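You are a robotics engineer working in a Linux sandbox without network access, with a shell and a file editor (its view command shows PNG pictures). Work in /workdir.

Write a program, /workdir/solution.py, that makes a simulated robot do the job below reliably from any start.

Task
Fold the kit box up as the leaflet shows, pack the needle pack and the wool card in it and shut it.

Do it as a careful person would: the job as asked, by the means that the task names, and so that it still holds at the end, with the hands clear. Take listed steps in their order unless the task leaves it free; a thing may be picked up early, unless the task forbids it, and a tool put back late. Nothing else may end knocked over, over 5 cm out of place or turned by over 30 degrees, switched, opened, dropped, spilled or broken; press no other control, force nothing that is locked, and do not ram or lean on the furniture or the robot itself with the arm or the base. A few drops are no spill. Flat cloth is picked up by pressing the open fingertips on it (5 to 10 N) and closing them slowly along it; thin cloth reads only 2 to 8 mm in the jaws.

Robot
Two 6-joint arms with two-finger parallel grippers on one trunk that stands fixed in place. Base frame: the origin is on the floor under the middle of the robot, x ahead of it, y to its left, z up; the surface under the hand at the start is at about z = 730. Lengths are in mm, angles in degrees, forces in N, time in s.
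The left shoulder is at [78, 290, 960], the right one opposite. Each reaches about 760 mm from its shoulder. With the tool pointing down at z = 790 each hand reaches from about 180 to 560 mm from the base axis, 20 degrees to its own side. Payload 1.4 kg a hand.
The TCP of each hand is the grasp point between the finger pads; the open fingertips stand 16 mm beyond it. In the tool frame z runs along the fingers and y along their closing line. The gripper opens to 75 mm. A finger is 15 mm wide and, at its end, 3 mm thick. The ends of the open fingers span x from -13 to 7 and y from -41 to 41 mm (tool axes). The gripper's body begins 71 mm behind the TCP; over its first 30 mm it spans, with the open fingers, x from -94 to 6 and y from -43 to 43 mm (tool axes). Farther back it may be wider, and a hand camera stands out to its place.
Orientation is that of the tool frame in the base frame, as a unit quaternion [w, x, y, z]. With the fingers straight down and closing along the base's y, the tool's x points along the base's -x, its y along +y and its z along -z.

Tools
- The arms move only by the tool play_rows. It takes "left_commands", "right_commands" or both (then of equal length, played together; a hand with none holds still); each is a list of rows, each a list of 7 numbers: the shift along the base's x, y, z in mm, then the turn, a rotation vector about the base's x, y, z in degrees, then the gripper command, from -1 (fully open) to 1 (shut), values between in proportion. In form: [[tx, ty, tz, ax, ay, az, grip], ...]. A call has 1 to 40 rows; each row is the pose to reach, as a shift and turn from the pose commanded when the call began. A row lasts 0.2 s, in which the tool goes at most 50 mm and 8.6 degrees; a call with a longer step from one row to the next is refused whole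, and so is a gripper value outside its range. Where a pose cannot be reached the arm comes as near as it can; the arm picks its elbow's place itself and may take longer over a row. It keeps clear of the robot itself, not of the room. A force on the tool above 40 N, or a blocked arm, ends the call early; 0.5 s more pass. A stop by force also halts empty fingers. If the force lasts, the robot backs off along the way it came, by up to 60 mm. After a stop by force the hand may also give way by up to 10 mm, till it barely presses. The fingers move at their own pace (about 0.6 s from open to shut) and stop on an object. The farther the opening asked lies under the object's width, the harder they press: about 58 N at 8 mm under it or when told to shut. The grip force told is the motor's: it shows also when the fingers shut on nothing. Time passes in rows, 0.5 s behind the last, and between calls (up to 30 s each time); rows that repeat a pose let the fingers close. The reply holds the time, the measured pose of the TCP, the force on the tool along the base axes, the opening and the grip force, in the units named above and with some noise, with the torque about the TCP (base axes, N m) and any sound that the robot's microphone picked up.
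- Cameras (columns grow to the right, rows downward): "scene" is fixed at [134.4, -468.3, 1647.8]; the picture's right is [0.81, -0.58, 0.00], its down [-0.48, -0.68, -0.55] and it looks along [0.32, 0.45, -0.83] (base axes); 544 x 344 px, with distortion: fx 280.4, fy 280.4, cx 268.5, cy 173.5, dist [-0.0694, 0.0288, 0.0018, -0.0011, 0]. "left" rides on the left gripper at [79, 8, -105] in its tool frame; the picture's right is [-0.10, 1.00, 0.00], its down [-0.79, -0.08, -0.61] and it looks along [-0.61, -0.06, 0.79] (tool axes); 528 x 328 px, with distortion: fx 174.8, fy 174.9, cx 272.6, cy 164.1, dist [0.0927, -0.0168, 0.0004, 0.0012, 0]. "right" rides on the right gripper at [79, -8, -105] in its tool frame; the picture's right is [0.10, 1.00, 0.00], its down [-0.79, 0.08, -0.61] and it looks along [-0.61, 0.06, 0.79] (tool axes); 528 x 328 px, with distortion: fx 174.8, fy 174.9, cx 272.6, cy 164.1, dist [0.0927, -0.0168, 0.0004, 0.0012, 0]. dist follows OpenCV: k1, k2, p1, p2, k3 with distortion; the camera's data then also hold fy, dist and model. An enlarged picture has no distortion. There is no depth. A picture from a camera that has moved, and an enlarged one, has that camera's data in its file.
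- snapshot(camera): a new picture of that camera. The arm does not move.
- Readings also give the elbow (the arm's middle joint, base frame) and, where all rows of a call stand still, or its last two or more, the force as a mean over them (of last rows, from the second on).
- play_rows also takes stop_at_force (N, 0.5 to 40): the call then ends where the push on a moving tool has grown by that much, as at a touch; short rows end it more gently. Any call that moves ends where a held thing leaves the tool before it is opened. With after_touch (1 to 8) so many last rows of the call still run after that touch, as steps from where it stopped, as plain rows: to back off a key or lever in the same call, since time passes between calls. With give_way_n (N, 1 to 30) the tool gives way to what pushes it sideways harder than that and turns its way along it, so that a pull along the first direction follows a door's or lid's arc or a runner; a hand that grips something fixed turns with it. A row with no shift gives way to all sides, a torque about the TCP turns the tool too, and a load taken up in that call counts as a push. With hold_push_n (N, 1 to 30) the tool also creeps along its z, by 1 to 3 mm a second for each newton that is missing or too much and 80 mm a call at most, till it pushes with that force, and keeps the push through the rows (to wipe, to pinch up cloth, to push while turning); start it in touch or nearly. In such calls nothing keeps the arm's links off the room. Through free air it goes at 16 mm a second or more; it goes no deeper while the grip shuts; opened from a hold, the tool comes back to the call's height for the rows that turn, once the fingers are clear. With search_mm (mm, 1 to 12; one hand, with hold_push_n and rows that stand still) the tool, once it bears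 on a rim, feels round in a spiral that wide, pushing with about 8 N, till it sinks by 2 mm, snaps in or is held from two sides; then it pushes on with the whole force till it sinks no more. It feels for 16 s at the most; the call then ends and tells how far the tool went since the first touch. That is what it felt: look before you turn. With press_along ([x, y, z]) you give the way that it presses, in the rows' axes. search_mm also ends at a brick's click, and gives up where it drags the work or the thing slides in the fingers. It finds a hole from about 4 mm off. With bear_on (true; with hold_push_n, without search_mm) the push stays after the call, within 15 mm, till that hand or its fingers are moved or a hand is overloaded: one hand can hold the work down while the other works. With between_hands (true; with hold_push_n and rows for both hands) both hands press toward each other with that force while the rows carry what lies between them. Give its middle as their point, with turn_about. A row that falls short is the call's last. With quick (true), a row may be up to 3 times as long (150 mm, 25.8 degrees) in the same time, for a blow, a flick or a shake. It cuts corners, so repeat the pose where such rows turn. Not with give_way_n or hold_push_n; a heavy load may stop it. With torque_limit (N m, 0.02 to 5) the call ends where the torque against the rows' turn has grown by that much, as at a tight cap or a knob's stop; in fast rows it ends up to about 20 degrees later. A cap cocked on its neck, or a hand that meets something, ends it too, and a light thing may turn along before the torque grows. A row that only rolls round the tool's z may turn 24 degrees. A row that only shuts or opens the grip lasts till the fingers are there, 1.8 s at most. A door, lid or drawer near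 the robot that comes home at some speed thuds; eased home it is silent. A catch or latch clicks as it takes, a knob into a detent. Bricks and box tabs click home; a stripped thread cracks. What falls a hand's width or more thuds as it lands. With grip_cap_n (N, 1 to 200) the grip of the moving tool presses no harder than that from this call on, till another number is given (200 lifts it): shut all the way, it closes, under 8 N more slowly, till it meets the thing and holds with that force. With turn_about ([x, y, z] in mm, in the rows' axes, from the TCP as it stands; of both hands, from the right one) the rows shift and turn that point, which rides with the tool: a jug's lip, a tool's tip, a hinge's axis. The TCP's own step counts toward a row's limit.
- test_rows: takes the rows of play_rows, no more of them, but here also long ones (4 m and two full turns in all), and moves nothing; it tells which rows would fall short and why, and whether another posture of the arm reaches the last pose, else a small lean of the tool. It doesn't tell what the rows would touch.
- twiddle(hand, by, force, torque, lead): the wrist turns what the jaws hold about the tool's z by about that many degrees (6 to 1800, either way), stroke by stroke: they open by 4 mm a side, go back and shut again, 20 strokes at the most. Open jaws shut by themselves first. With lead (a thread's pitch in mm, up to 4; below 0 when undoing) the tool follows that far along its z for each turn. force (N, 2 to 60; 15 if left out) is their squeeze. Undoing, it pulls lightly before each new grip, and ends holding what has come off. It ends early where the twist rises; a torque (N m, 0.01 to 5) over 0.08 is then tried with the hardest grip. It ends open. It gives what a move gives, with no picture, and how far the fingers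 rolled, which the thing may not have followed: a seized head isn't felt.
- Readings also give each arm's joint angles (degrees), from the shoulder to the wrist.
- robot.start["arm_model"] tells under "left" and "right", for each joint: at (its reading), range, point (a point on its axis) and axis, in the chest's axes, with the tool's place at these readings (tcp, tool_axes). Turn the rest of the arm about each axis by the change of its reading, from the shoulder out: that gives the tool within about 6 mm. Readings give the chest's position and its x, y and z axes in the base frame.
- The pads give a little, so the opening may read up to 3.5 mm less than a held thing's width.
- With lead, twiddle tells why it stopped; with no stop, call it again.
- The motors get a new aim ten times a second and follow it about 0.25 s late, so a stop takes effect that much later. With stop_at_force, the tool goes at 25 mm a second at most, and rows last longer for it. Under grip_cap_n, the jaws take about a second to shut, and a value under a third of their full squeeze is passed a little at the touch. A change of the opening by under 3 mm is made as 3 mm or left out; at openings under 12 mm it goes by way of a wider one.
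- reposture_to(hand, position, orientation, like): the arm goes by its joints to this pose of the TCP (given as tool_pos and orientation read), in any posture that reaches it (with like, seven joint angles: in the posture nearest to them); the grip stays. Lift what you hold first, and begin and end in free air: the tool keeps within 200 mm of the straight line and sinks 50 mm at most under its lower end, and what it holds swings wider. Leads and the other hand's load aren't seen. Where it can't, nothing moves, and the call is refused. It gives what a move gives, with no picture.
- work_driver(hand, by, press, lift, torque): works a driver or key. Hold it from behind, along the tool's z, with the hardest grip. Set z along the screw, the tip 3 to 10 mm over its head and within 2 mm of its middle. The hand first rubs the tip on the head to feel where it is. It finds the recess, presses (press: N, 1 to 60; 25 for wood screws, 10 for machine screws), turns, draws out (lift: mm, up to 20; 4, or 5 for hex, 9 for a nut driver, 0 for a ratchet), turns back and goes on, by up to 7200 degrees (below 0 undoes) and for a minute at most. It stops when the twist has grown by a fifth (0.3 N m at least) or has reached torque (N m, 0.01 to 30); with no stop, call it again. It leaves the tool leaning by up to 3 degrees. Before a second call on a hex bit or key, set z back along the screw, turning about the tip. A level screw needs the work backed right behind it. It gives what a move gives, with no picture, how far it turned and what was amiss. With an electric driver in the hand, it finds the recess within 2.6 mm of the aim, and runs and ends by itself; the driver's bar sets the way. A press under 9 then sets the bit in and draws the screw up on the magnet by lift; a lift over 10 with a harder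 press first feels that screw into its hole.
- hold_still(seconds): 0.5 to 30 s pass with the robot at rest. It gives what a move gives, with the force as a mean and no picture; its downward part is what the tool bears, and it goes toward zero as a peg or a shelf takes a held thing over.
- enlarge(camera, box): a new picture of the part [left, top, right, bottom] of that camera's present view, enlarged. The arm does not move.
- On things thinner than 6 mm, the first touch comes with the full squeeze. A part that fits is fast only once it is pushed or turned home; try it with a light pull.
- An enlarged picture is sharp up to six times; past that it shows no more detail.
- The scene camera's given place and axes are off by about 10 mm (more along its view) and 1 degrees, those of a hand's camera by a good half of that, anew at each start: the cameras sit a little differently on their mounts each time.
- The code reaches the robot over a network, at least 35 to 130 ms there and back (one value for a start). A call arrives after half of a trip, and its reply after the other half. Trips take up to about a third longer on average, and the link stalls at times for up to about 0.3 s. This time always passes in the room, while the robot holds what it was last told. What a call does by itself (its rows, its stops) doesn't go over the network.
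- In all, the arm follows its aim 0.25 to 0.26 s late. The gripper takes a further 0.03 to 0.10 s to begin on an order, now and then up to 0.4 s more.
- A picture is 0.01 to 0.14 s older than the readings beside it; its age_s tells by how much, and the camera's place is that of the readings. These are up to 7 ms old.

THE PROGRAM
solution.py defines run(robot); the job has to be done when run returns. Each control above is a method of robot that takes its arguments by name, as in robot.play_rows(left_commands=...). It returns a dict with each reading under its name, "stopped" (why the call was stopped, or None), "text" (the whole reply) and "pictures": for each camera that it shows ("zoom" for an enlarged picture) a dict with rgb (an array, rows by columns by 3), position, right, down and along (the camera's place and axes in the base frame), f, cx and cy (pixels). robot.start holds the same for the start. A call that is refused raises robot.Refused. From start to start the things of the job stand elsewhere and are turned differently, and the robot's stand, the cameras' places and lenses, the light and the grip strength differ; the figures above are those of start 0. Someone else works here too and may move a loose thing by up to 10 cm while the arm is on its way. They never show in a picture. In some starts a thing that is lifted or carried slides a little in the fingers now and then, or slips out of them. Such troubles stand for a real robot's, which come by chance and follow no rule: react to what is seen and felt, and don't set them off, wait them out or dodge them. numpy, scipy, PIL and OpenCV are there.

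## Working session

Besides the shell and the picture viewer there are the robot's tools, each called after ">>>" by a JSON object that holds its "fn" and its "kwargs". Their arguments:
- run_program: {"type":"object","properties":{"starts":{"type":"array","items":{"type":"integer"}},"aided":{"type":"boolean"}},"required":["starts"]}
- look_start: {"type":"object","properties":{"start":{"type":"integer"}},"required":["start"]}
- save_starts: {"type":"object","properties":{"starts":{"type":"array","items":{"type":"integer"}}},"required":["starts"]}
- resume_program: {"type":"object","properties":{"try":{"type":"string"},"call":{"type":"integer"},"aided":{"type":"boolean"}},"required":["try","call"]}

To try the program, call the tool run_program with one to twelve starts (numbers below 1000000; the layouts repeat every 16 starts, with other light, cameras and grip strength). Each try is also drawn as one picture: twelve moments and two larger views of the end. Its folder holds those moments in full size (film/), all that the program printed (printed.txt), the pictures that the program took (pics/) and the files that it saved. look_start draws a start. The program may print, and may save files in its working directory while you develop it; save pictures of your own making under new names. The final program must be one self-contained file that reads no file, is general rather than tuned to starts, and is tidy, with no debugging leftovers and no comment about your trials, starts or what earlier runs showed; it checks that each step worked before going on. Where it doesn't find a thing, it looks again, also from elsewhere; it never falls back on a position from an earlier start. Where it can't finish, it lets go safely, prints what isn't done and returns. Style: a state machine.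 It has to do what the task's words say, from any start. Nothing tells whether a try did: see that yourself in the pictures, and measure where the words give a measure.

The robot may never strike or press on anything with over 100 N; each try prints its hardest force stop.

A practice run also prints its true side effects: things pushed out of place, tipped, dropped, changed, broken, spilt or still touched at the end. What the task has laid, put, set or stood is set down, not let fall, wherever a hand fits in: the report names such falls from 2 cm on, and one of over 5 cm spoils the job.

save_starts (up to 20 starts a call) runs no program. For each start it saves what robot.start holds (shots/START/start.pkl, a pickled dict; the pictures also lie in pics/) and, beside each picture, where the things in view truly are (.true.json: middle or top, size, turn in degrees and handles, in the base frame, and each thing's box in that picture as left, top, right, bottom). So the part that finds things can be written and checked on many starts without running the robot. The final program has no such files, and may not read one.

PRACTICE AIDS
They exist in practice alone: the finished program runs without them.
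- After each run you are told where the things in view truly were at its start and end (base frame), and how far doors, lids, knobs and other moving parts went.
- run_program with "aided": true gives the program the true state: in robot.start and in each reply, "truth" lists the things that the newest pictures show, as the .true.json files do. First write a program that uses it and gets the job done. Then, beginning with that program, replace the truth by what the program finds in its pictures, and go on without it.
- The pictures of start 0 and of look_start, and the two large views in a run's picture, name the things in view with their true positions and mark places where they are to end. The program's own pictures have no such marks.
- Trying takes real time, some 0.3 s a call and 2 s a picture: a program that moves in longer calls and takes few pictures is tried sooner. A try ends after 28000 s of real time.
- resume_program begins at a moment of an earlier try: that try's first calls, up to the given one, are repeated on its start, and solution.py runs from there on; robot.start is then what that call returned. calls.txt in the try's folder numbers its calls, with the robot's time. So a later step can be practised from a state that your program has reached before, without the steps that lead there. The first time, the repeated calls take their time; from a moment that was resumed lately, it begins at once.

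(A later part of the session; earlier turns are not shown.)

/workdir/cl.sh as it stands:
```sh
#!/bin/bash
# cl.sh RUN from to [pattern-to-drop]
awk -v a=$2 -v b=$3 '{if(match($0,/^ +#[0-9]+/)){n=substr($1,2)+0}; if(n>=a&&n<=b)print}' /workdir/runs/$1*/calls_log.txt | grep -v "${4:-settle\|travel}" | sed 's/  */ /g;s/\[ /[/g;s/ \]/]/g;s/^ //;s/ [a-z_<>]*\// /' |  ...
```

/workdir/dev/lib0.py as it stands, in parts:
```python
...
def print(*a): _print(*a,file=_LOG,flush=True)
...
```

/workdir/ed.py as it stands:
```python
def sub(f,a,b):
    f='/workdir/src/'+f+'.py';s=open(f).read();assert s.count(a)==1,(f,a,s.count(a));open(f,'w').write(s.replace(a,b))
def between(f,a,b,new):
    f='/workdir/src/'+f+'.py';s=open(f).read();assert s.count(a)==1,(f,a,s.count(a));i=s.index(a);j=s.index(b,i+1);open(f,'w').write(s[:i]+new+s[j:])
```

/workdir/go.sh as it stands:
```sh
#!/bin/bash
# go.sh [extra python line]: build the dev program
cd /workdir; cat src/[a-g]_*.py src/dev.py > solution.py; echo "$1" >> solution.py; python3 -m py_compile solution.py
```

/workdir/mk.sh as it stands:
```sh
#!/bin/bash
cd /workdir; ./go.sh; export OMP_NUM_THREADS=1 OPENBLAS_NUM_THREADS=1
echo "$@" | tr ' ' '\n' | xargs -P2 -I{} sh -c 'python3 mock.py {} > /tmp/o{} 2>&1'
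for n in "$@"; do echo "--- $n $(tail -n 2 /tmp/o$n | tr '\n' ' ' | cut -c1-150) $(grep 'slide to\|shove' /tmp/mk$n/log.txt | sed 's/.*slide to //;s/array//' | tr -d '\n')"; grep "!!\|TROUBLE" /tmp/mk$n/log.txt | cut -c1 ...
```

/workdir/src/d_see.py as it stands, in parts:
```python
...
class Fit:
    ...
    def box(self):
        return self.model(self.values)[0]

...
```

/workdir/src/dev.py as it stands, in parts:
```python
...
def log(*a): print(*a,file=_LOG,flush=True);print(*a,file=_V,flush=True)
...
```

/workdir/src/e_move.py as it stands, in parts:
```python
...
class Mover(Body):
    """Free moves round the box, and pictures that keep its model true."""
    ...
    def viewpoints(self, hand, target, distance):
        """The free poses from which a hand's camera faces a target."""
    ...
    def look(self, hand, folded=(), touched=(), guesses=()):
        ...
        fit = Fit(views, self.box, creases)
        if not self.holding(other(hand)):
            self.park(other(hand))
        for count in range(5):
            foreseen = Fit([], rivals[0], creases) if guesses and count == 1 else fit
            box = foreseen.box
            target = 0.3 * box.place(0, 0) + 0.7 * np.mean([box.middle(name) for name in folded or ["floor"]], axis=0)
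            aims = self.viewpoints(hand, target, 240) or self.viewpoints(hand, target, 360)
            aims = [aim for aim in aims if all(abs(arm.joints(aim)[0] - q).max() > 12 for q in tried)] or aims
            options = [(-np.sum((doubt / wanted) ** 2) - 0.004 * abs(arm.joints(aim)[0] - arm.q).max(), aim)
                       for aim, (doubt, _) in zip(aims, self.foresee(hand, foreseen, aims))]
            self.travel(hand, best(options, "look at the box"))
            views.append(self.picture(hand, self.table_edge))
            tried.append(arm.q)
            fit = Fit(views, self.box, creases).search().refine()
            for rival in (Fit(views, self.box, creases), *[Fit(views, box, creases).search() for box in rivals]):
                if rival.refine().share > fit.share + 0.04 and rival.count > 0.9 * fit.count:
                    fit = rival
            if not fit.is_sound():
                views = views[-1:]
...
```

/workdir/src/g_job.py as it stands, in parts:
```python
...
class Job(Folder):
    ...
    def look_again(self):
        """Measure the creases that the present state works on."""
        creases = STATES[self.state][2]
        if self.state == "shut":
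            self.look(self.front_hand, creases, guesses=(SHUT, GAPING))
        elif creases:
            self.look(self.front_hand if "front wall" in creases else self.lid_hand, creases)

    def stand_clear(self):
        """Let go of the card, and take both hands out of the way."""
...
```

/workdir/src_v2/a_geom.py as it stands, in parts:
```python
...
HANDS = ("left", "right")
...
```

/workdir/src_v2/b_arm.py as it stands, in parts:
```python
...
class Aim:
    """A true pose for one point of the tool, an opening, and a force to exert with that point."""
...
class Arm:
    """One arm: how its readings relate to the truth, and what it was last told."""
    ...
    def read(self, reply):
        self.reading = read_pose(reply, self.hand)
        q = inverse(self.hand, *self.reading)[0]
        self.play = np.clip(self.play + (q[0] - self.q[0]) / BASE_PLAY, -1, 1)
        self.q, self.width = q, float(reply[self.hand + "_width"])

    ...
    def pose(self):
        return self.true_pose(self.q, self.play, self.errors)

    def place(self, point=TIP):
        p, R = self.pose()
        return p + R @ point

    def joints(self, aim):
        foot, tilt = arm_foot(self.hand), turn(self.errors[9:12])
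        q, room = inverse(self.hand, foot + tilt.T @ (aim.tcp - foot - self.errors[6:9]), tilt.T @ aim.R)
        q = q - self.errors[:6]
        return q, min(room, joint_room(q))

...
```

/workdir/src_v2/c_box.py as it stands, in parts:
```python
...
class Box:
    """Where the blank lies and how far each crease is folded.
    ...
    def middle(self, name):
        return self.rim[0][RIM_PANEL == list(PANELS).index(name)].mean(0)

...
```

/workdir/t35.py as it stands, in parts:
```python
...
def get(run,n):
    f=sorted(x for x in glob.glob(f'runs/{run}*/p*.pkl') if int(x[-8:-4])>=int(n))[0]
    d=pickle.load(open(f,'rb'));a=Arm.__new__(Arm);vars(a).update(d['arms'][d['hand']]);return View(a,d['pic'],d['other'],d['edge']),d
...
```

```bash
cd /workdir; cut -c1-200 runs/095_start54/log.txt; ./cl.sh 095_start54 967 1060 "travel" | cut -c1-120 | grep -v "^see\|^found\|^transfer\|^inside\|^STATE" | head -40
```

```text
resumed /workdir/runs/092_start54/st_1977.5.pkl
== pack #967 t=1977.5 real=753 [390, -16] 3.0 t0 bw=36 fw=89 iw=89 lbe=90 lfe=90 llw=88 ls=89 lf=69 rbe=90 rfe=90 rlw=94 rs=89 wt=90
  found needle pack [ 474.  -302.2] 64 [3.  1.8 0.5] calls 4
  transfer needle pack ('right', array([ 0.8,  1.6, -9.8]))
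  shift_of needle pack 53.8
  see r (393,-13,4) err[3.3 2.7 0.7] q0.99/236/1
  inside needle pack False ([415.0, -349.0, 740.0], -117.0, 0)
  found needle pack [ 417.6 -348.8] 64 [2.6 0.2 0.9] calls 6
  transfer needle pack ('right', array([ 0.8,  1.6, -9.8]))
  shift_of needle pack 0.8
  see r (393,-15,4) err[2.7 1.1 1.1] q0.98/147/1
  inside needle pack True ([390.0, 24.0, 743.0], -177.0, 0)
  found wool card [489.8 496.8] 15 [-0.2 -0.2  0.6] calls 4
  draw_near wool card #1021-1026
  found wool card [476.4 436.4] 14 [0.4 0.4 0.4] calls 3
  transfer wool card ('left', array([ 1.7,  0.4, -9.8]))
  shift_of wool card 3.0
  see l (393,-14,4) err[3.2 2.4 1.2] q0.87/124/1
  inside wool card True ([392.0, -34.0, 742.0], -176.0, 0)
== shut #1051 t=2163.4 real=820 [390, -16] 3.0 t0 bw=36 fw=89 iw=89 lbe=90 lfe=90 llw=88 ls=89 lf=69 rbe=90 rfe=90 rlw=94 rs=89 wt=90
  shut_lid #1051-1079
  see r (392,-8,4) err[3.3 2.  0.7] bw=88/88 l=99/95 q0.99/389/2
== inspect #1085 t=2222.2 real=845 [389, -10] 3.0 t0 bw=88 fw=89 iw=89 lbe=90 lfe=90 llw=88 ls=90 l=95 lf=85 rbe=90 rfe=90 rlw=94 rs=90 wt=90
  see l (393,-10,3) err[ 4.2 -0.2  0.3] q0.97/195/1
END None #1093 t=2241.3 real=851 [389, -10] 3.0 t0 bw=88 fw=89 iw=89 lbe=90 lfe=90 llw=88 ls=90 l=95 lf=85 rbe=90 rfe=90 rlw=94 rs=90 wt=90 ([391.0, -28.0, 742.0], -176.0) ([389.0, 30.0, 743.0], -176.
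#975 settle:418 r[61. -290.9 35.2] m[1.2 -0.1 1.8] w60.0 g0 F3 L8 | [390, -16] 3.0 t0 bw=36 wt=90
#976 settle:418 r[62.3 -290.7 38.1] m[-0.1 -0.3 -1.1] w60.0 g0 F0 L11 | [390, -16] 3.0 t0 bw=36 wt=90
shift_of needle pack 53.8
#978 set_free:1855 r[62.4 -290.8 38.1] m[-0.2 -0.1 -1.1] w69.0 g0 F1 L11 | [390, -16] 3.0 t0 bw=36 wt=90
#979 lift:1092 r[63. -290.2 97.6] m[-0.8 -0.7 -0.6] w69.0 g0 F1 L11 | [390, -16] 3.0 t0 bw=36 wt=90
#995 settle:418 r[0.9 -335.1 34.9] m[1.7 -1.2 2.1] w60.0 g0 F3 L8 | [390, -16] 3.0 t0 bw=36 wt=90
#996 settle:418 r[2.8 -336.2 38.5] m[-0.2 -0.1 -1.4] w60.0 g0 F1 L7 | [390, -16] 3.0 t0 bw=36 wt=90
shift_of needle pack 0.8
#998 take_up:1849 r[5.9 -337.1 8.2] m[-3.3 0.8 -3.1] w60.0 g0 F1 L6 | [390, -16] 3.0 t0 bw=36 wt=90
#999 settle:418 r[1.1 -336.6 4.1] m[1.5 0.3 0.9] w60.0 g0 F2 L7 | [390, -16] 3.0 t0 bw=36 wt=90
#1000 settle:418 r[2. -334.4 4.1] m[0.6 -1.9 0.9] w60.0 g0 F1 L8 | [390, -16] 3.0 t0 bw=36 wt=90
#1001 settle:418 r[3.1 -336.3 4.6] m[-0.5 0. 0.4] w60.0 g0 F1 L8 | [390, -16] 3.0 t0 bw=36 wt=90
#1002 take_up:1851 r[3.1 -336.9 4.8] m[-0.5 0.6 0.2] w35.0 g18 F2 L8 | [390, -16] 3.0 t0 bw=36 wt=90
#1005 settle:418 r[-1. 32.3 58.1] m[1. 3.7 5.5] w35.0 g18 F4 L14 | [390, -16] 3.0 t0 bw=36 wt=90
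#1006 settle:418 r[0.2 36.8 66.8] m[-0.2 -0.8 -3.3] w35.0 g19 F3 L17 | [390, -16] 3.0 t0 bw=36 wt=90
#1007 settle:418 r[-0.3 37.4 63.6] m[0.3 -1.4 -0.] w35.0 g18 F1 L5 | [390, -16] 3.0 t0 bw=36 wt=90
#1008 transfer:2060 r[0.4 38.9 8.8] m[-0.4 -2.9 -2.8] w35.0 g18 F1 L5 | [390, -16] 3.0 t0 bw=36 wt=90
#1009 set_free:1855 r[0.3 38.8 8.9] m[-0.3 -2.8 -2.9] w45.0 g0 F1 L5 | [390, -16] 3.0 t0 bw=36 wt=90
#1010 lift:1092 r[0.2 38.6 69.2] m[-0.2 -2.6 -3.1] w45.0 g0 F1 L13 | [390, -16] 3.0 t0 bw=36 wt=90
#1024 press:1310 | [390, -16] 3.0 t0 bw=36 wt=90
#1025 draw_near:2049 | [390, -16] 3.0 t0 bw=36 wt=90
#1026 lift:1092 | [390, -16] 3.0 t0 bw=36 wt=90
draw_near wool card #1021-1026
shift_of wool card 3.0
#1033 take_up:1849 | [390, -16] 3.0 t0 bw=36 wt=90
#1034 settle:418 | [390, -16] 3.0 t0 bw=36 wt=90
#1035 settle:418 | [390, -16] 3.0 t0 bw=36 wt=90
#1036 settle:418 | [390, -16] 3.0 t0 bw=36 wt=90
#1037 take_up:1851 | [390, -16] 3.0 t0 bw=36 wt=90
#1040 settle:418 l[-0.1 -19.1 57.4] m[0.1 0.1 1.8] w50.5 g19 F1 L9 | [390, -16] 3.0 t0 bw=36 wt=90
#1041 settle:418 l[0.1 -19. 58.5] m[-0.1 -0. 0.7] w50.5 g19 F2 L3 | [390, -16] 3.0 t0 bw=36 wt=90
#1042 transfer:2060 l[0.4 -19.2 8.7] m[-0.4 0.2 -2.6] w50.5 g19 F3 L11 | [390, -16] 3.0 t0 bw=36 wt=90
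#1043 set_free:1855 l[1. -19.9 8.6] m[-1. 0.9 -2.6] w60.5 g0 F1 L12 | [390, -16] 3.0 t0 bw=36 wt=90
#1044 lift:1092 l[1.1 -21.3 63.7] m[-1.1 2.3 2.3] w60.5 g0 F1 L9 | [390, -16] 3.0 t0 bw=36 wt=90
== shut #1051 t=2163.4 real=820 [390, -16] 3.0 t0 bw=36 fw=89 iw=89 lbe=90 lfe=90 llw=88 ls=89 lf=69 rbe=90 rfe=90 rlw=9
#1054 shut_lid:1642 l[1.4 196.2 74.9] m[-1.4 0.3 -0.2] w0.0 g11 F2 L4 r[11.1 -49.6 118.8] m[-0.6 1. 3.5] w75.0 g0 F1 L5 
#1056 settle:418 l[-0.4 196.1 73.4] m[0.4 0.3 1.3] w0.0 g11 F1 L4 r[-0.4 -90.9 45.2] m[0.4 0.9 3.1] w12.0 g0 F2 L10 | [3
#1057 settle:418 l[-0.7 196.7 75.5] m[0.7 -0.2 -0.8] w0.0 g11 F1 L5 r[1. -90. 50.7] m[-1. -0. -2.4] w12.0 g0 F1 L9 | [39
#1058 settle:418 l[-0.6 197. 75.6] m[0.6 -0.5 -0.9] w0.0 g11 F2 L4 r[-1.5 -90.9 47.8] m[1.5 0.9 0.5] w12.0 g0 F1 L5 | [3
#1059 settle:418 l[-0.6 197. 75.6] m[0.6 -0.5 -0.9] w0.0 g11 F2 L4 r[5.5 -89.8 49.3] m[-5.5 -0.2 -1.] w12.0 g0 F2 L4 | [
```

```bash
cd /workdir; cat > /tmp/x.py <<'E'
def CHANGE(j):
    true=j.box
    for d in ((-60,70,12),(50,-80,-15),(40,250,30),(-20,-260,-35)):
        j.box=Box(true.x+d[0],true.y+d[1],true.yaw+d[2],true.angles)
        log('shifted',d)
        for k in range(3):
            try:
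                j.look_again();break
            except Trouble as t:
                log('  T',t,j.box.x,j.box.y,j.box.yaw);j.stand_clear()
        j.box=true;j.stand_clear()
    raise SystemExit
E
./go.sh "$(cat /tmp/x.py)"
```

```text
(no output)
```

>>> {"fn": "resume_program", "kwargs": {"try": "092_start54", "call": 967, "aided": true}}

```text
start 54: the program ran to its end; ended at 2077 s after 38 calls; force stops 0; side effects: none; picture: runs/096_start54/film.png
truly, at the start (base frame, mm): kit box middle [375.0, 128.0, 731.0], turned -3.0 degrees; needle pack middle [472.0, -206.0, 740.0], turned -117.0 degrees; kit box inside top [375.0, 130.0, 733.0], turned -3.0 degrees; wool card middle [490.0, 497.0, 739.0], turned -166.0 degrees; thread reel middle [527.0, -440.0, 751.0], turned -90.0 degrees; kit box left lid wing middle [283.0, 335.0, 731.0], turned to 0.0 degrees (shut 90.0, open 0.0); kit box lid flap middle [389.0, 420.0, 731.0], turned to 0.0 degrees (shut 90.0, open 0.0); yellow t-shirt middle [415.0, -710.0, 732.0], its own corners (two of the hem, then the upper outer ends) [[233.0, -845.0, 732.0], [233.0, -576.0, 735.0], [503.0, -501.0, 733.0], [503.0, -919.0, 733.0]], the middle of its top edge [576.0, -710.0, 732.0], 100% lying open; kit box lid middle [384.0, 327.0, 731.0], turned to 0.0 degrees (shut 90.0, open 0.0); kit box left back ear middle [268.0, 235.0, 731.0], turned to 0.0 degrees (shut 90.0, open 0.0); kit box back wall middle [380.0, 230.0, 731.0], turned to -0.0 degrees (shut 90.0, open 0.0); kit box right lid wing middle [486.0, 326.0, 731.0], turned to 0.0 degrees (shut 90.0, open 0.0)
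truly, at the end (base frame, mm): kit box middle [334.0, -167.0, 731.0], turned 13.0 degrees; needle pack middle [471.0, -304.0, 740.0], turned -117.0 degrees; kit box inside top [334.0, -166.0, 733.0], turned 13.0 degrees; wool card middle [490.0, 497.0, 739.0], turned -166.0 degrees; kit box left front ear middle [294.0, -251.0, 757.0], turned to 89.6 degrees (shut 90.0, open 0.0); kit box wall top middle [350.0, -239.0, 783.0], turned to 90.1 degrees (shut 90.0, open 0.0); kit box front wall middle [351.0, -242.0, 757.0], turned to 89.4 degrees (shut 90.0, open 0.0); kit box inner wall middle [349.0, -235.0, 757.0], turned to 89.1 degrees (shut 90.0, open 0.0); kit box left side middle [249.0, -186.0, 757.0], turned to 89.3 degrees (shut 90.0, open 0.0); thread reel middle [527.0, -440.0, 751.0], turned -90.0 degrees; yellow t-shirt middle [415.0, -710.0, 732.0], its own corners (two of the hem, then the upper outer ends) [[233.0, -845.0, 732.0], [233.0, -576.0, 735.0], [503.0, -501.0, 733.0], [503.0, -919.0, 733.0]], the middle of its top edge [576.0, -710.0, 732.0], 100% lying open; kit box left back ear middle [261.0, -109.0, 757.0], turned to 89.8 degrees (shut 90.0, open 0.0); kit box right side middle [419.0, -148.0, 757.0], turned to 89.2 degrees (shut 90.0, open 0.0); kit box lid flap middle [285.0, 50.0, 871.0], turned to 69.2 degrees (shut 90.0, open 0.0)
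truly, parts that move: kit box left lid wing turns from 90 (shut) to 0 (open) degrees: 0 at the start, 0 to 88.3 on the way, 88.2 at the end; kit box lid flap turns from 90 (shut) to 0 (open) degrees: 0 at the start, 0 to 71.2 on the way, 69.2 at the end; kit box lid turns from 90 (shut) to 0 (open) degrees: 0 at the start, -0.7 to 0 on the way, -0.4 at the end; kit box left back ear turns from 90 (shut) to 0 (open) degrees: 0 at the start, 0 to 89.8 on the way, 89.8 at the end; kit box back wall turns from 90 (shut) to 0 (open) degrees: -0 at the start, -0 to 38.4 on the way, 38.4 at the end; kit box right lid wing turns from 90 (shut) to 0 (open) degrees: 0 at the start, 0 to 93.8 on the way, 93.8 at the end; kit box left side turns from 90 (shut) to 0 (open) degrees: 89.3 at the start, 89.3 to 89.3 on the way, 89.3 at the end; kit box right back ear turns from 90 (shut) to 0 (open) degrees: 90.2 at the start, 90.2 to 90.2 on the way, 90.2 at the end
```

```bash
cd /workdir; cut -c1-200 runs/096_start54/log.txt; ./cl.sh 096_start54 967 1060 "NOTHING" | cut -c1-120 | grep "^#"
```

```text
resumed /workdir/runs/092_start54/st_1977.5.pkl
shifted (-60, 70, 12)
  see l (391,-15,3) err[1.  1.4 0.3] bw=36/36 q0.89/335/2
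shifted (50, -80, -15)
  see l (391,-15,3) err[1.2 1.1 0.2] bw=35/36 q0.92/305/2
shifted (40, 250, 30)
  T no way was found to look at the box 432.0807942482172 233.78501897112932 33.90690361765383
  T no way was found to look at the box 432.0807942482172 233.78501897112932 33.90690361765383
  T no way was found to look at the box 432.0807942482172 233.78501897112932 33.90690361765383
shifted (-20, -260, -35)
  see l (340,-170,13) err[ 6.3 -3.2 -0.4] bw=34/38 q0.90/197/2
#968 travel:1074 l[-50.6 37. 98.3] m[-1.8 -2. 0.7] w75.0 g0 F1 L7 | [390, -16] 3.0 t0 bw=36 wt=90
#970 travel:1074 l[-56.5 33.1 94.6] m[-2.6 0.8 0.] w75.0 g0 F2 L2 | [390, -16] 3.0 t0 bw=36 wt=90
#972 travel:1074 | [390, -16] 3.0 t0 bw=36 wt=90
#973 travel:1074 | [390, -16] 3.0 t0 bw=36 wt=90
#974 travel:1074 l[-51.2 99.6 131.1] m[-3.4 -0.2 -0.1] w75.0 g0 F1 L9 | [390, -16] 3.0 t0 bw=36 wt=90
#975 travel:1074 l[-67. 59.1 99.8] m[-0.8 1.5 0.7] w75.0 g0 F1 L8 | [390, -16] 3.0 t0 bw=36 wt=90
#977 travel:1074 l[-56.8 34.4 94.5] m[-2.2 -0. -0.9] w75.0 g0 F2 L3 | [390, -16] 3.0 t0 bw=36 wt=90
#979 travel:1074 | [390, -16] 3.0 t0 bw=36 wt=90
#980 travel:1074 | [390, -16] 3.0 t0 bw=36 wt=90
#981 travel:1074 l[-54.1 29. 95.6] m[-2.1 0.5 -1.3] w75.0 g0 F1 L7 | [368, -77] -1.0 t5 bw=35 wt=90
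#983 travel:1074 l[-53.9 -10.8 99.8] m[-1.5 -0.2 0.5] w75.0 g0 F2 L3 | [365, -86] -5.0 t0 bw=36 wt=90
#985 travel:1074 l[-26. -37.6 109.5] m[-1.5 1.5 -1.2] w75.0 g0 F1 L3 | [365, -86] -5.0 t0 bw=36 wt=90
#987 travel:1074 l[-183.2 -33.4 111.3] m[-2. 0.9 -1.1] w75.0 g0 F2 L3 | [334, -167] 13.0 t0 bw=38 wt=90
#988 travel:1074 l[-183.4 -32.4 109.2] m[-1.8 -0.1 0.5] w75.0 g0 F1 L2 | [334, -167] 13.0 t0 bw=38 wt=90
#990 travel:1074 | [334, -167] 13.0 t0 bw=38 wt=90
#991 travel:1074 l[-56.7 29.3 93.9] m[0.5 0.2 0.5] w75.0 g0 F1 L5 | [334, -167] 13.0 t0 bw=38 wt=90
#993 travel:1074 | [334, -167] 13.0 t0 bw=38 wt=90
#994 travel:1074 l[-55.7 26.6 95.1] m[-0.5 2.9 -0.8] w75.0 g0 F1 L8 | [334, -167] 13.0 t0 bw=38 wt=90
#996 travel:1074 | [334, -167] 13.0 t0 bw=38 wt=90
#997 travel:1074 l[-59.9 311.4 181.2] m[-2.8 -1.7 -1.9] w75.0 g0 F1 L5 | [334, -167] 13.0 t0 bw=38 wt=90
#998 travel:1074 l[-66.9 56.6 96.6] m[-0.2 -0.3 -2.2] w75.0 g0 F1 L11 | [334, -167] 13.0 t0 bw=38 wt=90
#1000 travel:1074 l[-78.3 7.5 101.6] m[-2.4 -0.8 -0.8] w75.0 g0 F0 L10 | [334, -167] 13.0 t0 bw=38 wt=90
#1002 travel:1074 l[-23.2 131.6 152.8] m[-2.3 -0.3 5.5] w75.0 g0 F2 L4 | [334, -167] 13.0 t0 bw=38 wt=90
#1004 travel:1074 | [334, -167] 13.0 t0 bw=38 wt=90
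#1005 travel:1074 | [334, -167] 13.0 t0 bw=38 wt=90
```

```bash
cd /workdir; cat > t41.py <<'E'
exec(open('t35.py').read().split("if __name__")[0])
v,d=get('095_start54',971)
M=Mover.__new__(Mover);M.arms={}
for h in HANDS:
    a=Arm.__new__(Arm);vars(a).update(d['arms'][h]);a.aim=Aim(*a.pose(),75,np.zeros(3));M.arms[h]=a
M.carrying=[];M.far_limit=650
B=Box(*d['box'])
for tag,ang in(('raised',{}),('flat',dict.fromkeys(B.angles,0.))):
  for x in (300,400,500,560):
    row=[]
    for y in range(-250,251,50):
        M.box=Box(x,y,3,{**B.angles,**ang});t=0.3*M.box.place(0,0)+0.7*M.box.middle('floor')
        row.append('/'.join(f"{len(M.viewpoints(h,t,240) or M.viewpoints(h,t,360)):2d}" for h in HANDS))
    print(tag,x,*row)
E
python3 t41.py
```

```text
Traceback (most recent call last):
  File "/workdir/t41.py", line 3, in <module>
    M=Mover.__new__(Mover);M.arms={}
      ^^^^^
NameError: name 'Mover' is not defined. Did you mean: 'cover'?
```

```bash
cd /workdir; sed -i "1a exec(open('src/e_move.py').read())" t41.py; python3 t41.py
```

```text
raised 300 17/44 20/43 26/42 35/39 36/40 35/37 39/36 38/32 43/25 46/20 42/16
raised 400 18/51 20/49 26/50 32/47 40/46 44/43 47/40 46/32 50/26 48/20 52/18
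raised 500 11/51 18/47 19/47 24/43 28/40 35/36 40/29 43/24 46/19 47/19 50/11
raised 560  2/40  9/38 17/36 19/33 20/30 27/27 30/20 32/19 36/17 38/11 40/ 2
flat 300 14/46 18/42 23/42 30/39 33/34 33/33 34/33 36/30 42/23 42/18 43/14
flat 400 17/51 20/50 27/49 32/46 39/46 42/42 46/39 46/32 49/27 50/20 51/17
flat 500 13/51 19/49 19/47 26/43 30/40 36/36 40/30 43/26 47/19 49/19 51/13
flat 560  2/40 11/38 19/36 19/33 21/31 27/27 31/21 33/19 36/19 38/11 40/ 2
```

```bash
cd /workdir; grep "edge" runs/092_start54/log.txt | cut -c1-80; sed -i 's/far_limit=650/far_limit=540/; s/for x in (300,400,500,560)/for x in (350,430,500)/; s/Box(x,y,3,/Box(x,y,34,/' t41.py; python3 t41.py; grep -n "no way was found to look" -r runs/*/printed.txt | head
```

```text
  edge 205.0 far 543 find_things [377.1 130.1  -2.6] [375, 128] -3.0 t0 
raised 350 17/53 24/47 28/47 35/45 39/43 44/42 43/39 44/35 47/28 45/22 52/16
raised 430 19/49 20/47 25/47 27/47 35/44 41/41 45/35 47/27 47/25 47/20 49/19
raised 500  7/27 12/27 12/27 15/27 21/27 24/24 27/20 27/15 27/12 27/12 27/ 8
flat 350 15/52 22/53 27/44 34/44 37/40 40/40 40/37 44/34 44/27 50/22 52/15
flat 430 19/49 20/47 25/47 27/47 35/45 42/42 45/35 47/27 47/25 47/20 49/19
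flat 500  9/27 12/27 12/27 16/27 21/27 24/24 27/21 27/16 27/12 27/12 27/ 9
runs/072_start8/printed.txt:3:While finding the needle pack and the wool card: no way was found to look at the box.
runs/089_start24/printed.txt:1:While folding the wings and the flap of the lid: no way was found to look at the box.
runs/089_start24/printed.txt:3:While folding the wings and the flap of the lid: no way was found to look at the box.
runs/089_start24/printed.txt:9:While folding the wings and the flap of the lid: no way was found to look at the box.
```

```bash
cd /workdir; cut -c1-110 runs/096_start54/calls_log.txt | sed -n 1,40p; grep -B3 -A3 "no way was found to look" runs/089_start24/log.txt | cut -c1-170 | head -30
```

```text
resumed /workdir/runs/092_start54/st_1977.5.pkl
shifted (-60, 70, 12)
   #968 look/travel:1074 l[-50.6  37.   98.3] m[-1.8 -2.   0.7] w75.0 g0 F1 L7 | [390, -16] 3.0 t0 bw=36 wt=90
   #970 look/travel:1074 l[-56.5  33.1  94.6] m[-2.6  0.8  0. ] w75.0 g0 F2 L2 | [390, -16] 3.0 t0 bw=36 wt=90
  see l (391,-15,3) err[1.  1.4 0.3] bw=36/36 q0.89/335/2
   #972 park/travel:1074 | [390, -16] 3.0 t0 bw=36 wt=90
   #973 park/travel:1074 | [390, -16] 3.0 t0 bw=36 wt=90
shifted (50, -80, -15)
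   #974 look/travel:1074 l[-51.2  99.6 131.1] m[-3.4 -0.2 -0.1] w75.0 g0 F1 L9 | [390, -16] 3.0 t0 bw=36 wt=90
   #975 look/travel:1074 l[-67.   59.1  99.8] m[-0.8  1.5  0.7] w75.0 g0 F1 L8 | [390, -16] 3.0 t0 bw=36 wt=90
   #977 look/travel:1074 l[-56.8  34.4  94.5] m[-2.2 -0.  -0.9] w75.0 g0 F2 L3 | [390, -16] 3.0 t0 bw=36 wt=90
  see l (391,-15,3) err[1.2 1.1 0.2] bw=35/36 q0.92/305/2
   #979 park/travel:1074 | [390, -16] 3.0 t0 bw=36 wt=90
   #980 park/travel:1074 | [390, -16] 3.0 t0 bw=36 wt=90
shifted (40, 250, 30)
   #981 look/travel:1074 l[-54.1  29.   95.6] m[-2.1  0.5 -1.3] w75.0 g0 F1 L7 | [368, -77] -1.0 t5 bw=35 wt=9
   #983 look/travel:1074 l[-53.9 -10.8  99.8] m[-1.5 -0.2  0.5] w75.0 g0 F2 L3 | [365, -86] -5.0 t0 bw=36 wt=9
   #985 look/travel:1074 l[-26.  -37.6 109.5] m[-1.5  1.5 -1.2] w75.0 g0 F1 L3 | [365, -86] -5.0 t0 bw=36 wt=9
   #987 look/travel:1074 l[-183.2  -33.4  111.3] m[-2.   0.9 -1.1] w75.0 g0 F2 L3 | [334, -167] 13.0 t0 bw=38 
   #988 look/travel:1074 l[-183.4  -32.4  109.2] m[-1.8 -0.1  0.5] w75.0 g0 F1 L2 | [334, -167] 13.0 t0 bw=38 
  T no way was found to look at the box 432.0807942482172 233.78501897112932 33.90690361765383
   #990 park/travel:1074 | [334, -167] 13.0 t0 bw=38 wt=90
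   #991 look/travel:1074 l[-56.7  29.3  93.9] m[0.5 0.2 0.5] w75.0 g0 F1 L5 | [334, -167] 13.0 t0 bw=38 wt=90
  T no way was found to look at the box 432.0807942482172 233.78501897112932 33.90690361765383
   #993 park/travel:1074 | [334, -167] 13.0 t0 bw=38 wt=90
   #994 look/travel:1074 l[-55.7  26.6  95.1] m[-0.5  2.9 -0.8] w75.0 g0 F1 L8 | [334, -167] 13.0 t0 bw=38 wt=
  T no way was found to look at the box 432.0807942482172 233.78501897112932 33.90690361765383
   #996 park/travel:1074 | [334, -167] 13.0 t0 bw=38 wt=90
shifted (-20, -260, -35)
   #997 look/travel:1074 l[-59.9 311.4 181.2] m[-2.8 -1.7 -1.9] w75.0 g0 F1 L5 | [334, -167] 13.0 t0 bw=38 wt=
   #998 look/travel:1074 l[-66.9  56.6  96.6] m[-0.2 -0.3 -2.2] w75.0 g0 F1 L11 | [334, -167] 13.0 t0 bw=38 wt
   #1000 look/travel:1074 l[-78.3   7.5 101.6] m[-2.4 -0.8 -0.8] w75.0 g0 F0 L10 | [334, -167] 13.0 t0 bw=38 w
   #1002 look/travel:1074 l[-23.2 131.6 152.8] m[-2.3 -0.3  5.5] w75.0 g0 F2 L4 | [334, -167] 13.0 t0 bw=38 wt
  see l (340,-170,13) err[ 6.3 -3.2 -0.4] bw=34/38 q0.90/197/2
   #1004 park/travel:1074 | [334, -167] 13.0 t0 bw=38 wt=90
   #1005 park/travel:1074 | [334, -167] 13.0 t0 bw=38 wt=90
  raise_lid #714-730
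  see r (415,54,176) err[10.4  0.3 -0.3] bw=38/38 l=0/0 lf=26/15 q0.88/230/2
  lead #736-746
  TROUBLE Trouble('no way was found to look at the box') ['lid_creases:1942', 'w:2059', 'look:1106', 'best:971']
  NOTE look/travel:1033  right hand out of reach, approached as far as the arm can: row 14 (row 14: the arm would meet the robot's body
  NOTE look/travel:1036  right hand out of reach, approached as far as the arm can: row 1 (row 1: the arm would meet the robot's body; 
  NOTE look/travel:1033  right hand out of reach, approached as far as the arm can: row 14 (row 14: the arm would meet the robot's body
```

```bash
cd /workdir; python3 - <<'E'
from ed import *
sub('e_move','''            aims = [aim for aim in aims if all(abs(arm.joints(aim)[0] - q).max() > 12 for q in tried)] or aims
''','''            aims = [aim for aim in aims if all(abs(arm.joints(aim)[0] - q).max() > 12 for q in tried)] or aims
            if not aims:
                break
''')
E
sed -i 's/for d in ((-60.*/for d in ((20,-300,-35),(40,250,30)):/' /tmp/x.py; ./go.sh "$(cat /tmp/x.py)"
```

```text
(no output)
```

>>> {"fn": "resume_program", "kwargs": {"try": "092_start54", "call": 967, "aided": true}}

```text
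start 54: the program ran to its end; ended at 2119 s after 63 calls; force stops 0; side effects: none; picture: runs/097_start54/film.png
truly, at the start (base frame, mm): kit box middle [375.0, 128.0, 731.0], turned -3.0 degrees; needle pack middle [472.0, -206.0, 740.0], turned -117.0 degrees; kit box inside top [375.0, 130.0, 733.0], turned -3.0 degrees; wool card middle [490.0, 497.0, 739.0], turned -166.0 degrees; thread reel middle [527.0, -440.0, 751.0], turned -90.0 degrees; kit box left lid wing middle [283.0, 335.0, 731.0], turned to 0.0 degrees (shut 90.0, open 0.0); kit box lid flap middle [389.0, 420.0, 731.0], turned to 0.0 degrees (shut 90.0, open 0.0); yellow t-shirt middle [415.0, -710.0, 732.0], its own corners (two of the hem, then the upper outer ends) [[233.0, -845.0, 732.0], [233.0, -576.0, 735.0], [503.0, -501.0, 733.0], [503.0, -919.0, 733.0]], the middle of its top edge [576.0, -710.0, 732.0], 100% lying open; kit box lid middle [384.0, 327.0, 731.0], turned to 0.0 degrees (shut 90.0, open 0.0); kit box left back ear middle [268.0, 235.0, 731.0], turned to 0.0 degrees (shut 90.0, open 0.0); kit box back wall middle [380.0, 230.0, 731.0], turned to -0.0 degrees (shut 90.0, open 0.0); kit box right lid wing middle [486.0, 326.0, 731.0], turned to 0.0 degrees (shut 90.0, open 0.0)
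truly, at the end (base frame, mm): kit box middle [342.0, -122.0, 731.0], turned -13.0 degrees; needle pack middle [471.0, -304.0, 740.0], turned -117.0 degrees; kit box inside top [343.0, -120.0, 733.0], turned -13.0 degrees; wool card middle [490.0, 497.0, 739.0], turned -166.0 degrees; kit box wall top middle [325.0, -193.0, 783.0], turned to 90.1 degrees (shut 90.0, open 0.0); thread reel middle [527.0, -440.0, 751.0], turned -90.0 degrees; kit box front wall middle [325.0, -196.0, 757.0], turned to 89.4 degrees (shut 90.0, open 0.0); kit box left front ear middle [270.0, -180.0, 757.0], turned to 89.6 degrees (shut 90.0, open 0.0); kit box inner wall middle [326.0, -189.0, 757.0], turned to 89.0 degrees (shut 90.0, open 0.0); yellow t-shirt middle [415.0, -710.0, 732.0], its own corners (two of the hem, then the upper outer ends) [[233.0, -845.0, 732.0], [233.0, -576.0, 735.0], [503.0, -501.0, 733.0], [503.0, -919.0, 733.0]], the middle of its top edge [576.0, -710.0, 732.0], 100% lying open; kit box lid flap middle [395.0, 106.0, 860.0], turned to 69.2 degrees (shut 90.0, open 0.0); kit box left side middle [258.0, -102.0, 757.0], turned to 89.3 degrees (shut 90.0, open 0.0); kit box right side middle [427.0, -141.0, 757.0], turned to 89.2 degrees (shut 90.0, open 0.0); kit box left lid wing middle [301.0, 63.0, 818.0], turned to 88.3 degrees (shut 90.0, open 0.0)
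truly, parts that move: kit box left lid wing turns from 90 (shut) to 0 (open) degrees: 0 at the start, 0 to 88.3 on the way, 88.3 at the end; kit box lid flap turns from 90 (shut) to 0 (open) degrees: 0 at the start, 0 to 71.2 on the way, 69.2 at the end; kit box lid turns from 90 (shut) to 0 (open) degrees: 0 at the start, -0.7 to 0 on the way, -0.7 at the end; kit box left back ear turns from 90 (shut) to 0 (open) degrees: 0 at the start, 0 to 89.8 on the way, 89.8 at the end; kit box back wall turns from 90 (shut) to 0 (open) degrees: -0 at the start, -0 to 35.6 on the way, 34.2 at the end; kit box right lid wing turns from 90 (shut) to 0 (open) degrees: 0 at the start, 0 to 93.8 on the way, 93.8 at the end; kit box left side turns from 90 (shut) to 0 (open) degrees: 89.3 at the start, 89.3 to 89.3 on the way, 89.3 at the end; kit box right back ear turns from 90 (shut) to 0 (open) degrees: 90.2 at the start, 90.2 to 90.2 on the way, 90.2 at the end
```

```bash
cd /workdir; cut -c1-130 runs/097_start54/calls_log.txt | sed 's/ m\[.*|/ |/' | head -60
```

```text
resumed /workdir/runs/092_start54/st_1977.5.pkl
shifted (20, -300, -35)
   #968 look/travel:1074 l[-63.8  57.6  97.2] | [390, -16] 3.0 t0 bw=36 wt=90
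   #969 look/travel:1074 l[-63.7  57.4  97.5] | [390, -16] 3.0 t0 bw=36 wt=90
   #971 lookout/travel:1074 | [390, -16] 3.0 t0 bw=36 wt=90
   #973 travel/lift:1092 | [390, -16] 3.0 t0 bw=36 wt=90
   #974 lookout/travel:1074 | [390, -16] 3.0 t0 bw=36 wt=90
   #976 lookout/travel:1074 | [390, -16] 3.0 t0 bw=36 wt=90
   #978 lookout/travel:1074 | [390, -16] 3.0 t0 bw=36 wt=90
   #980 lookout/travel:1074 | [390, -16] 3.0 t0 bw=36 wt=90
   #982 lookout/travel:1074 | [390, -16] 3.0 t0 bw=36 wt=90
   #984 lookout/travel:1074 | [390, -16] 3.0 t0 bw=36 wt=90
   #986 lookout/travel:1074 | [390, -16] 3.0 t0 bw=36 wt=90
  T the box does not show as it should 389.5872835363308 -17.139045476330452 2.9069036176538354
   #988 park/travel:1074 | [390, -16] 3.0 t0 bw=36 wt=90
   #989 park/travel:1074 | [390, -16] 3.0 t0 bw=36 wt=90
   #990 look/travel:1074 l[-54.8  32.  101.7] | [390, -16] 3.0 t0 bw=36 wt=90
   #991 look/travel:1074 l[-57.3  34.5  93.6] | [390, -16] 3.0 t0 bw=36 wt=90
   #993 look/travel:1074 l[-50.9 112.5 110. ] | [390, -16] 3.0 t0 bw=36 wt=90
  see l (392,-15,3) err[2.3 1.1 0.4] bw=35/36 q0.96/360/2
   #995 park/travel:1074 | [390, -16] 3.0 t0 bw=36 wt=90
shifted (40, 250, 30)
   #996 look/travel:1074 l[-54.2  28.5  94.5] | [368, -79] -1.0 t5 bw=34 wt=90
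   #998 look/travel:1074 l[-42.  -23.  103.5] | [342, -121] -13.0 t6 bw=33 wt=90
   #1000 look/travel:1074 l[144.3  81.4 130.2] | [342, -122] -13.0 t0 bw=33 wt=90
   #1002 look/travel:1074 l[-32.1  87.7 119.3] | [342, -122] -13.0 t0 bw=34 wt=90
   #1004 look/travel:1074 l[ 69.1  22.8 128.4] | [342, -122] -13.0 t0 bw=34 wt=90
   #1006 lookout/travel:1074 | [342, -122] -13.0 t0 bw=34 wt=90
   #1008 lookout/travel:1074 | [342, -122] -13.0 t0 bw=34 wt=90
   #1010 lookout/travel:1074 | [342, -122] -13.0 t0 bw=34 wt=90
   #1012 lookout/travel:1074 | [342, -122] -13.0 t0 bw=34 wt=90
   #1014 lookout/travel:1074 | [342, -122] -13.0 t0 bw=34 wt=90
   #1016 lookout/travel:1074 | [342, -122] -13.0 t0 bw=34 wt=90
   #1018 lookout/travel:1074 | [342, -122] -13.0 t0 bw=34 wt=90
   #1020 lookout/travel:1074 | [342, -122] -13.0 t0 bw=34 wt=90
  T the box does not show as it should 347.8323285529123 -121.1249966237457 -11.933096382346168
   #1022 park/travel:1074 | [342, -122] -13.0 t0 bw=34 wt=90
   #1023 park/travel:1074 | [342, -122] -13.0 t0 bw=34 wt=90
   #1024 look/travel:1074 l[-53.  109.6 129.7] | [342, -122] -13.0 t0 bw=34 wt=90
   #1025 look/travel:1074 l[-53.8 110.2 112.1] | [342, -122] -13.0 t0 bw=34 wt=90
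   #1027 look/travel:1074 l[-19.5 133.9 154.9] | [342, -122] -13.0 t0 bw=34 wt=90
  see l (347,-121,-13) err[ 5.   0.7 -0.3] bw=34/34 q0.87/349/2
   #1029 park/travel:1074 l[ 28.7 321.2 181.3] | [342, -122] -13.0 t0 bw=34 wt=90
   #1030 park/travel:1074 | [342, -122] -13.0 t0 bw=34 wt=90
```

```bash
cd /workdir; ./mk.sh 0 3 8; ./go.sh
```

```text
--- 0 The box is folded, packed and shut. mock ok 949 calls  (390,120,3)(460,100,3)(405,50,3)(405,-20,3)
--- 3 The box is folded, packed and shut. mock ok 924 calls  (375,90,177)(460,70,177)(405,20,177)
    !! left near body -6 arrange_for/arrange/slide 1354
    !! left near body -8 look/park/travel 1074
--- 8 The box is folded, packed and shut. mock ok 941 calls  (390,120,177)(475,80,177)(412,-50,177)(412,50,177)
```

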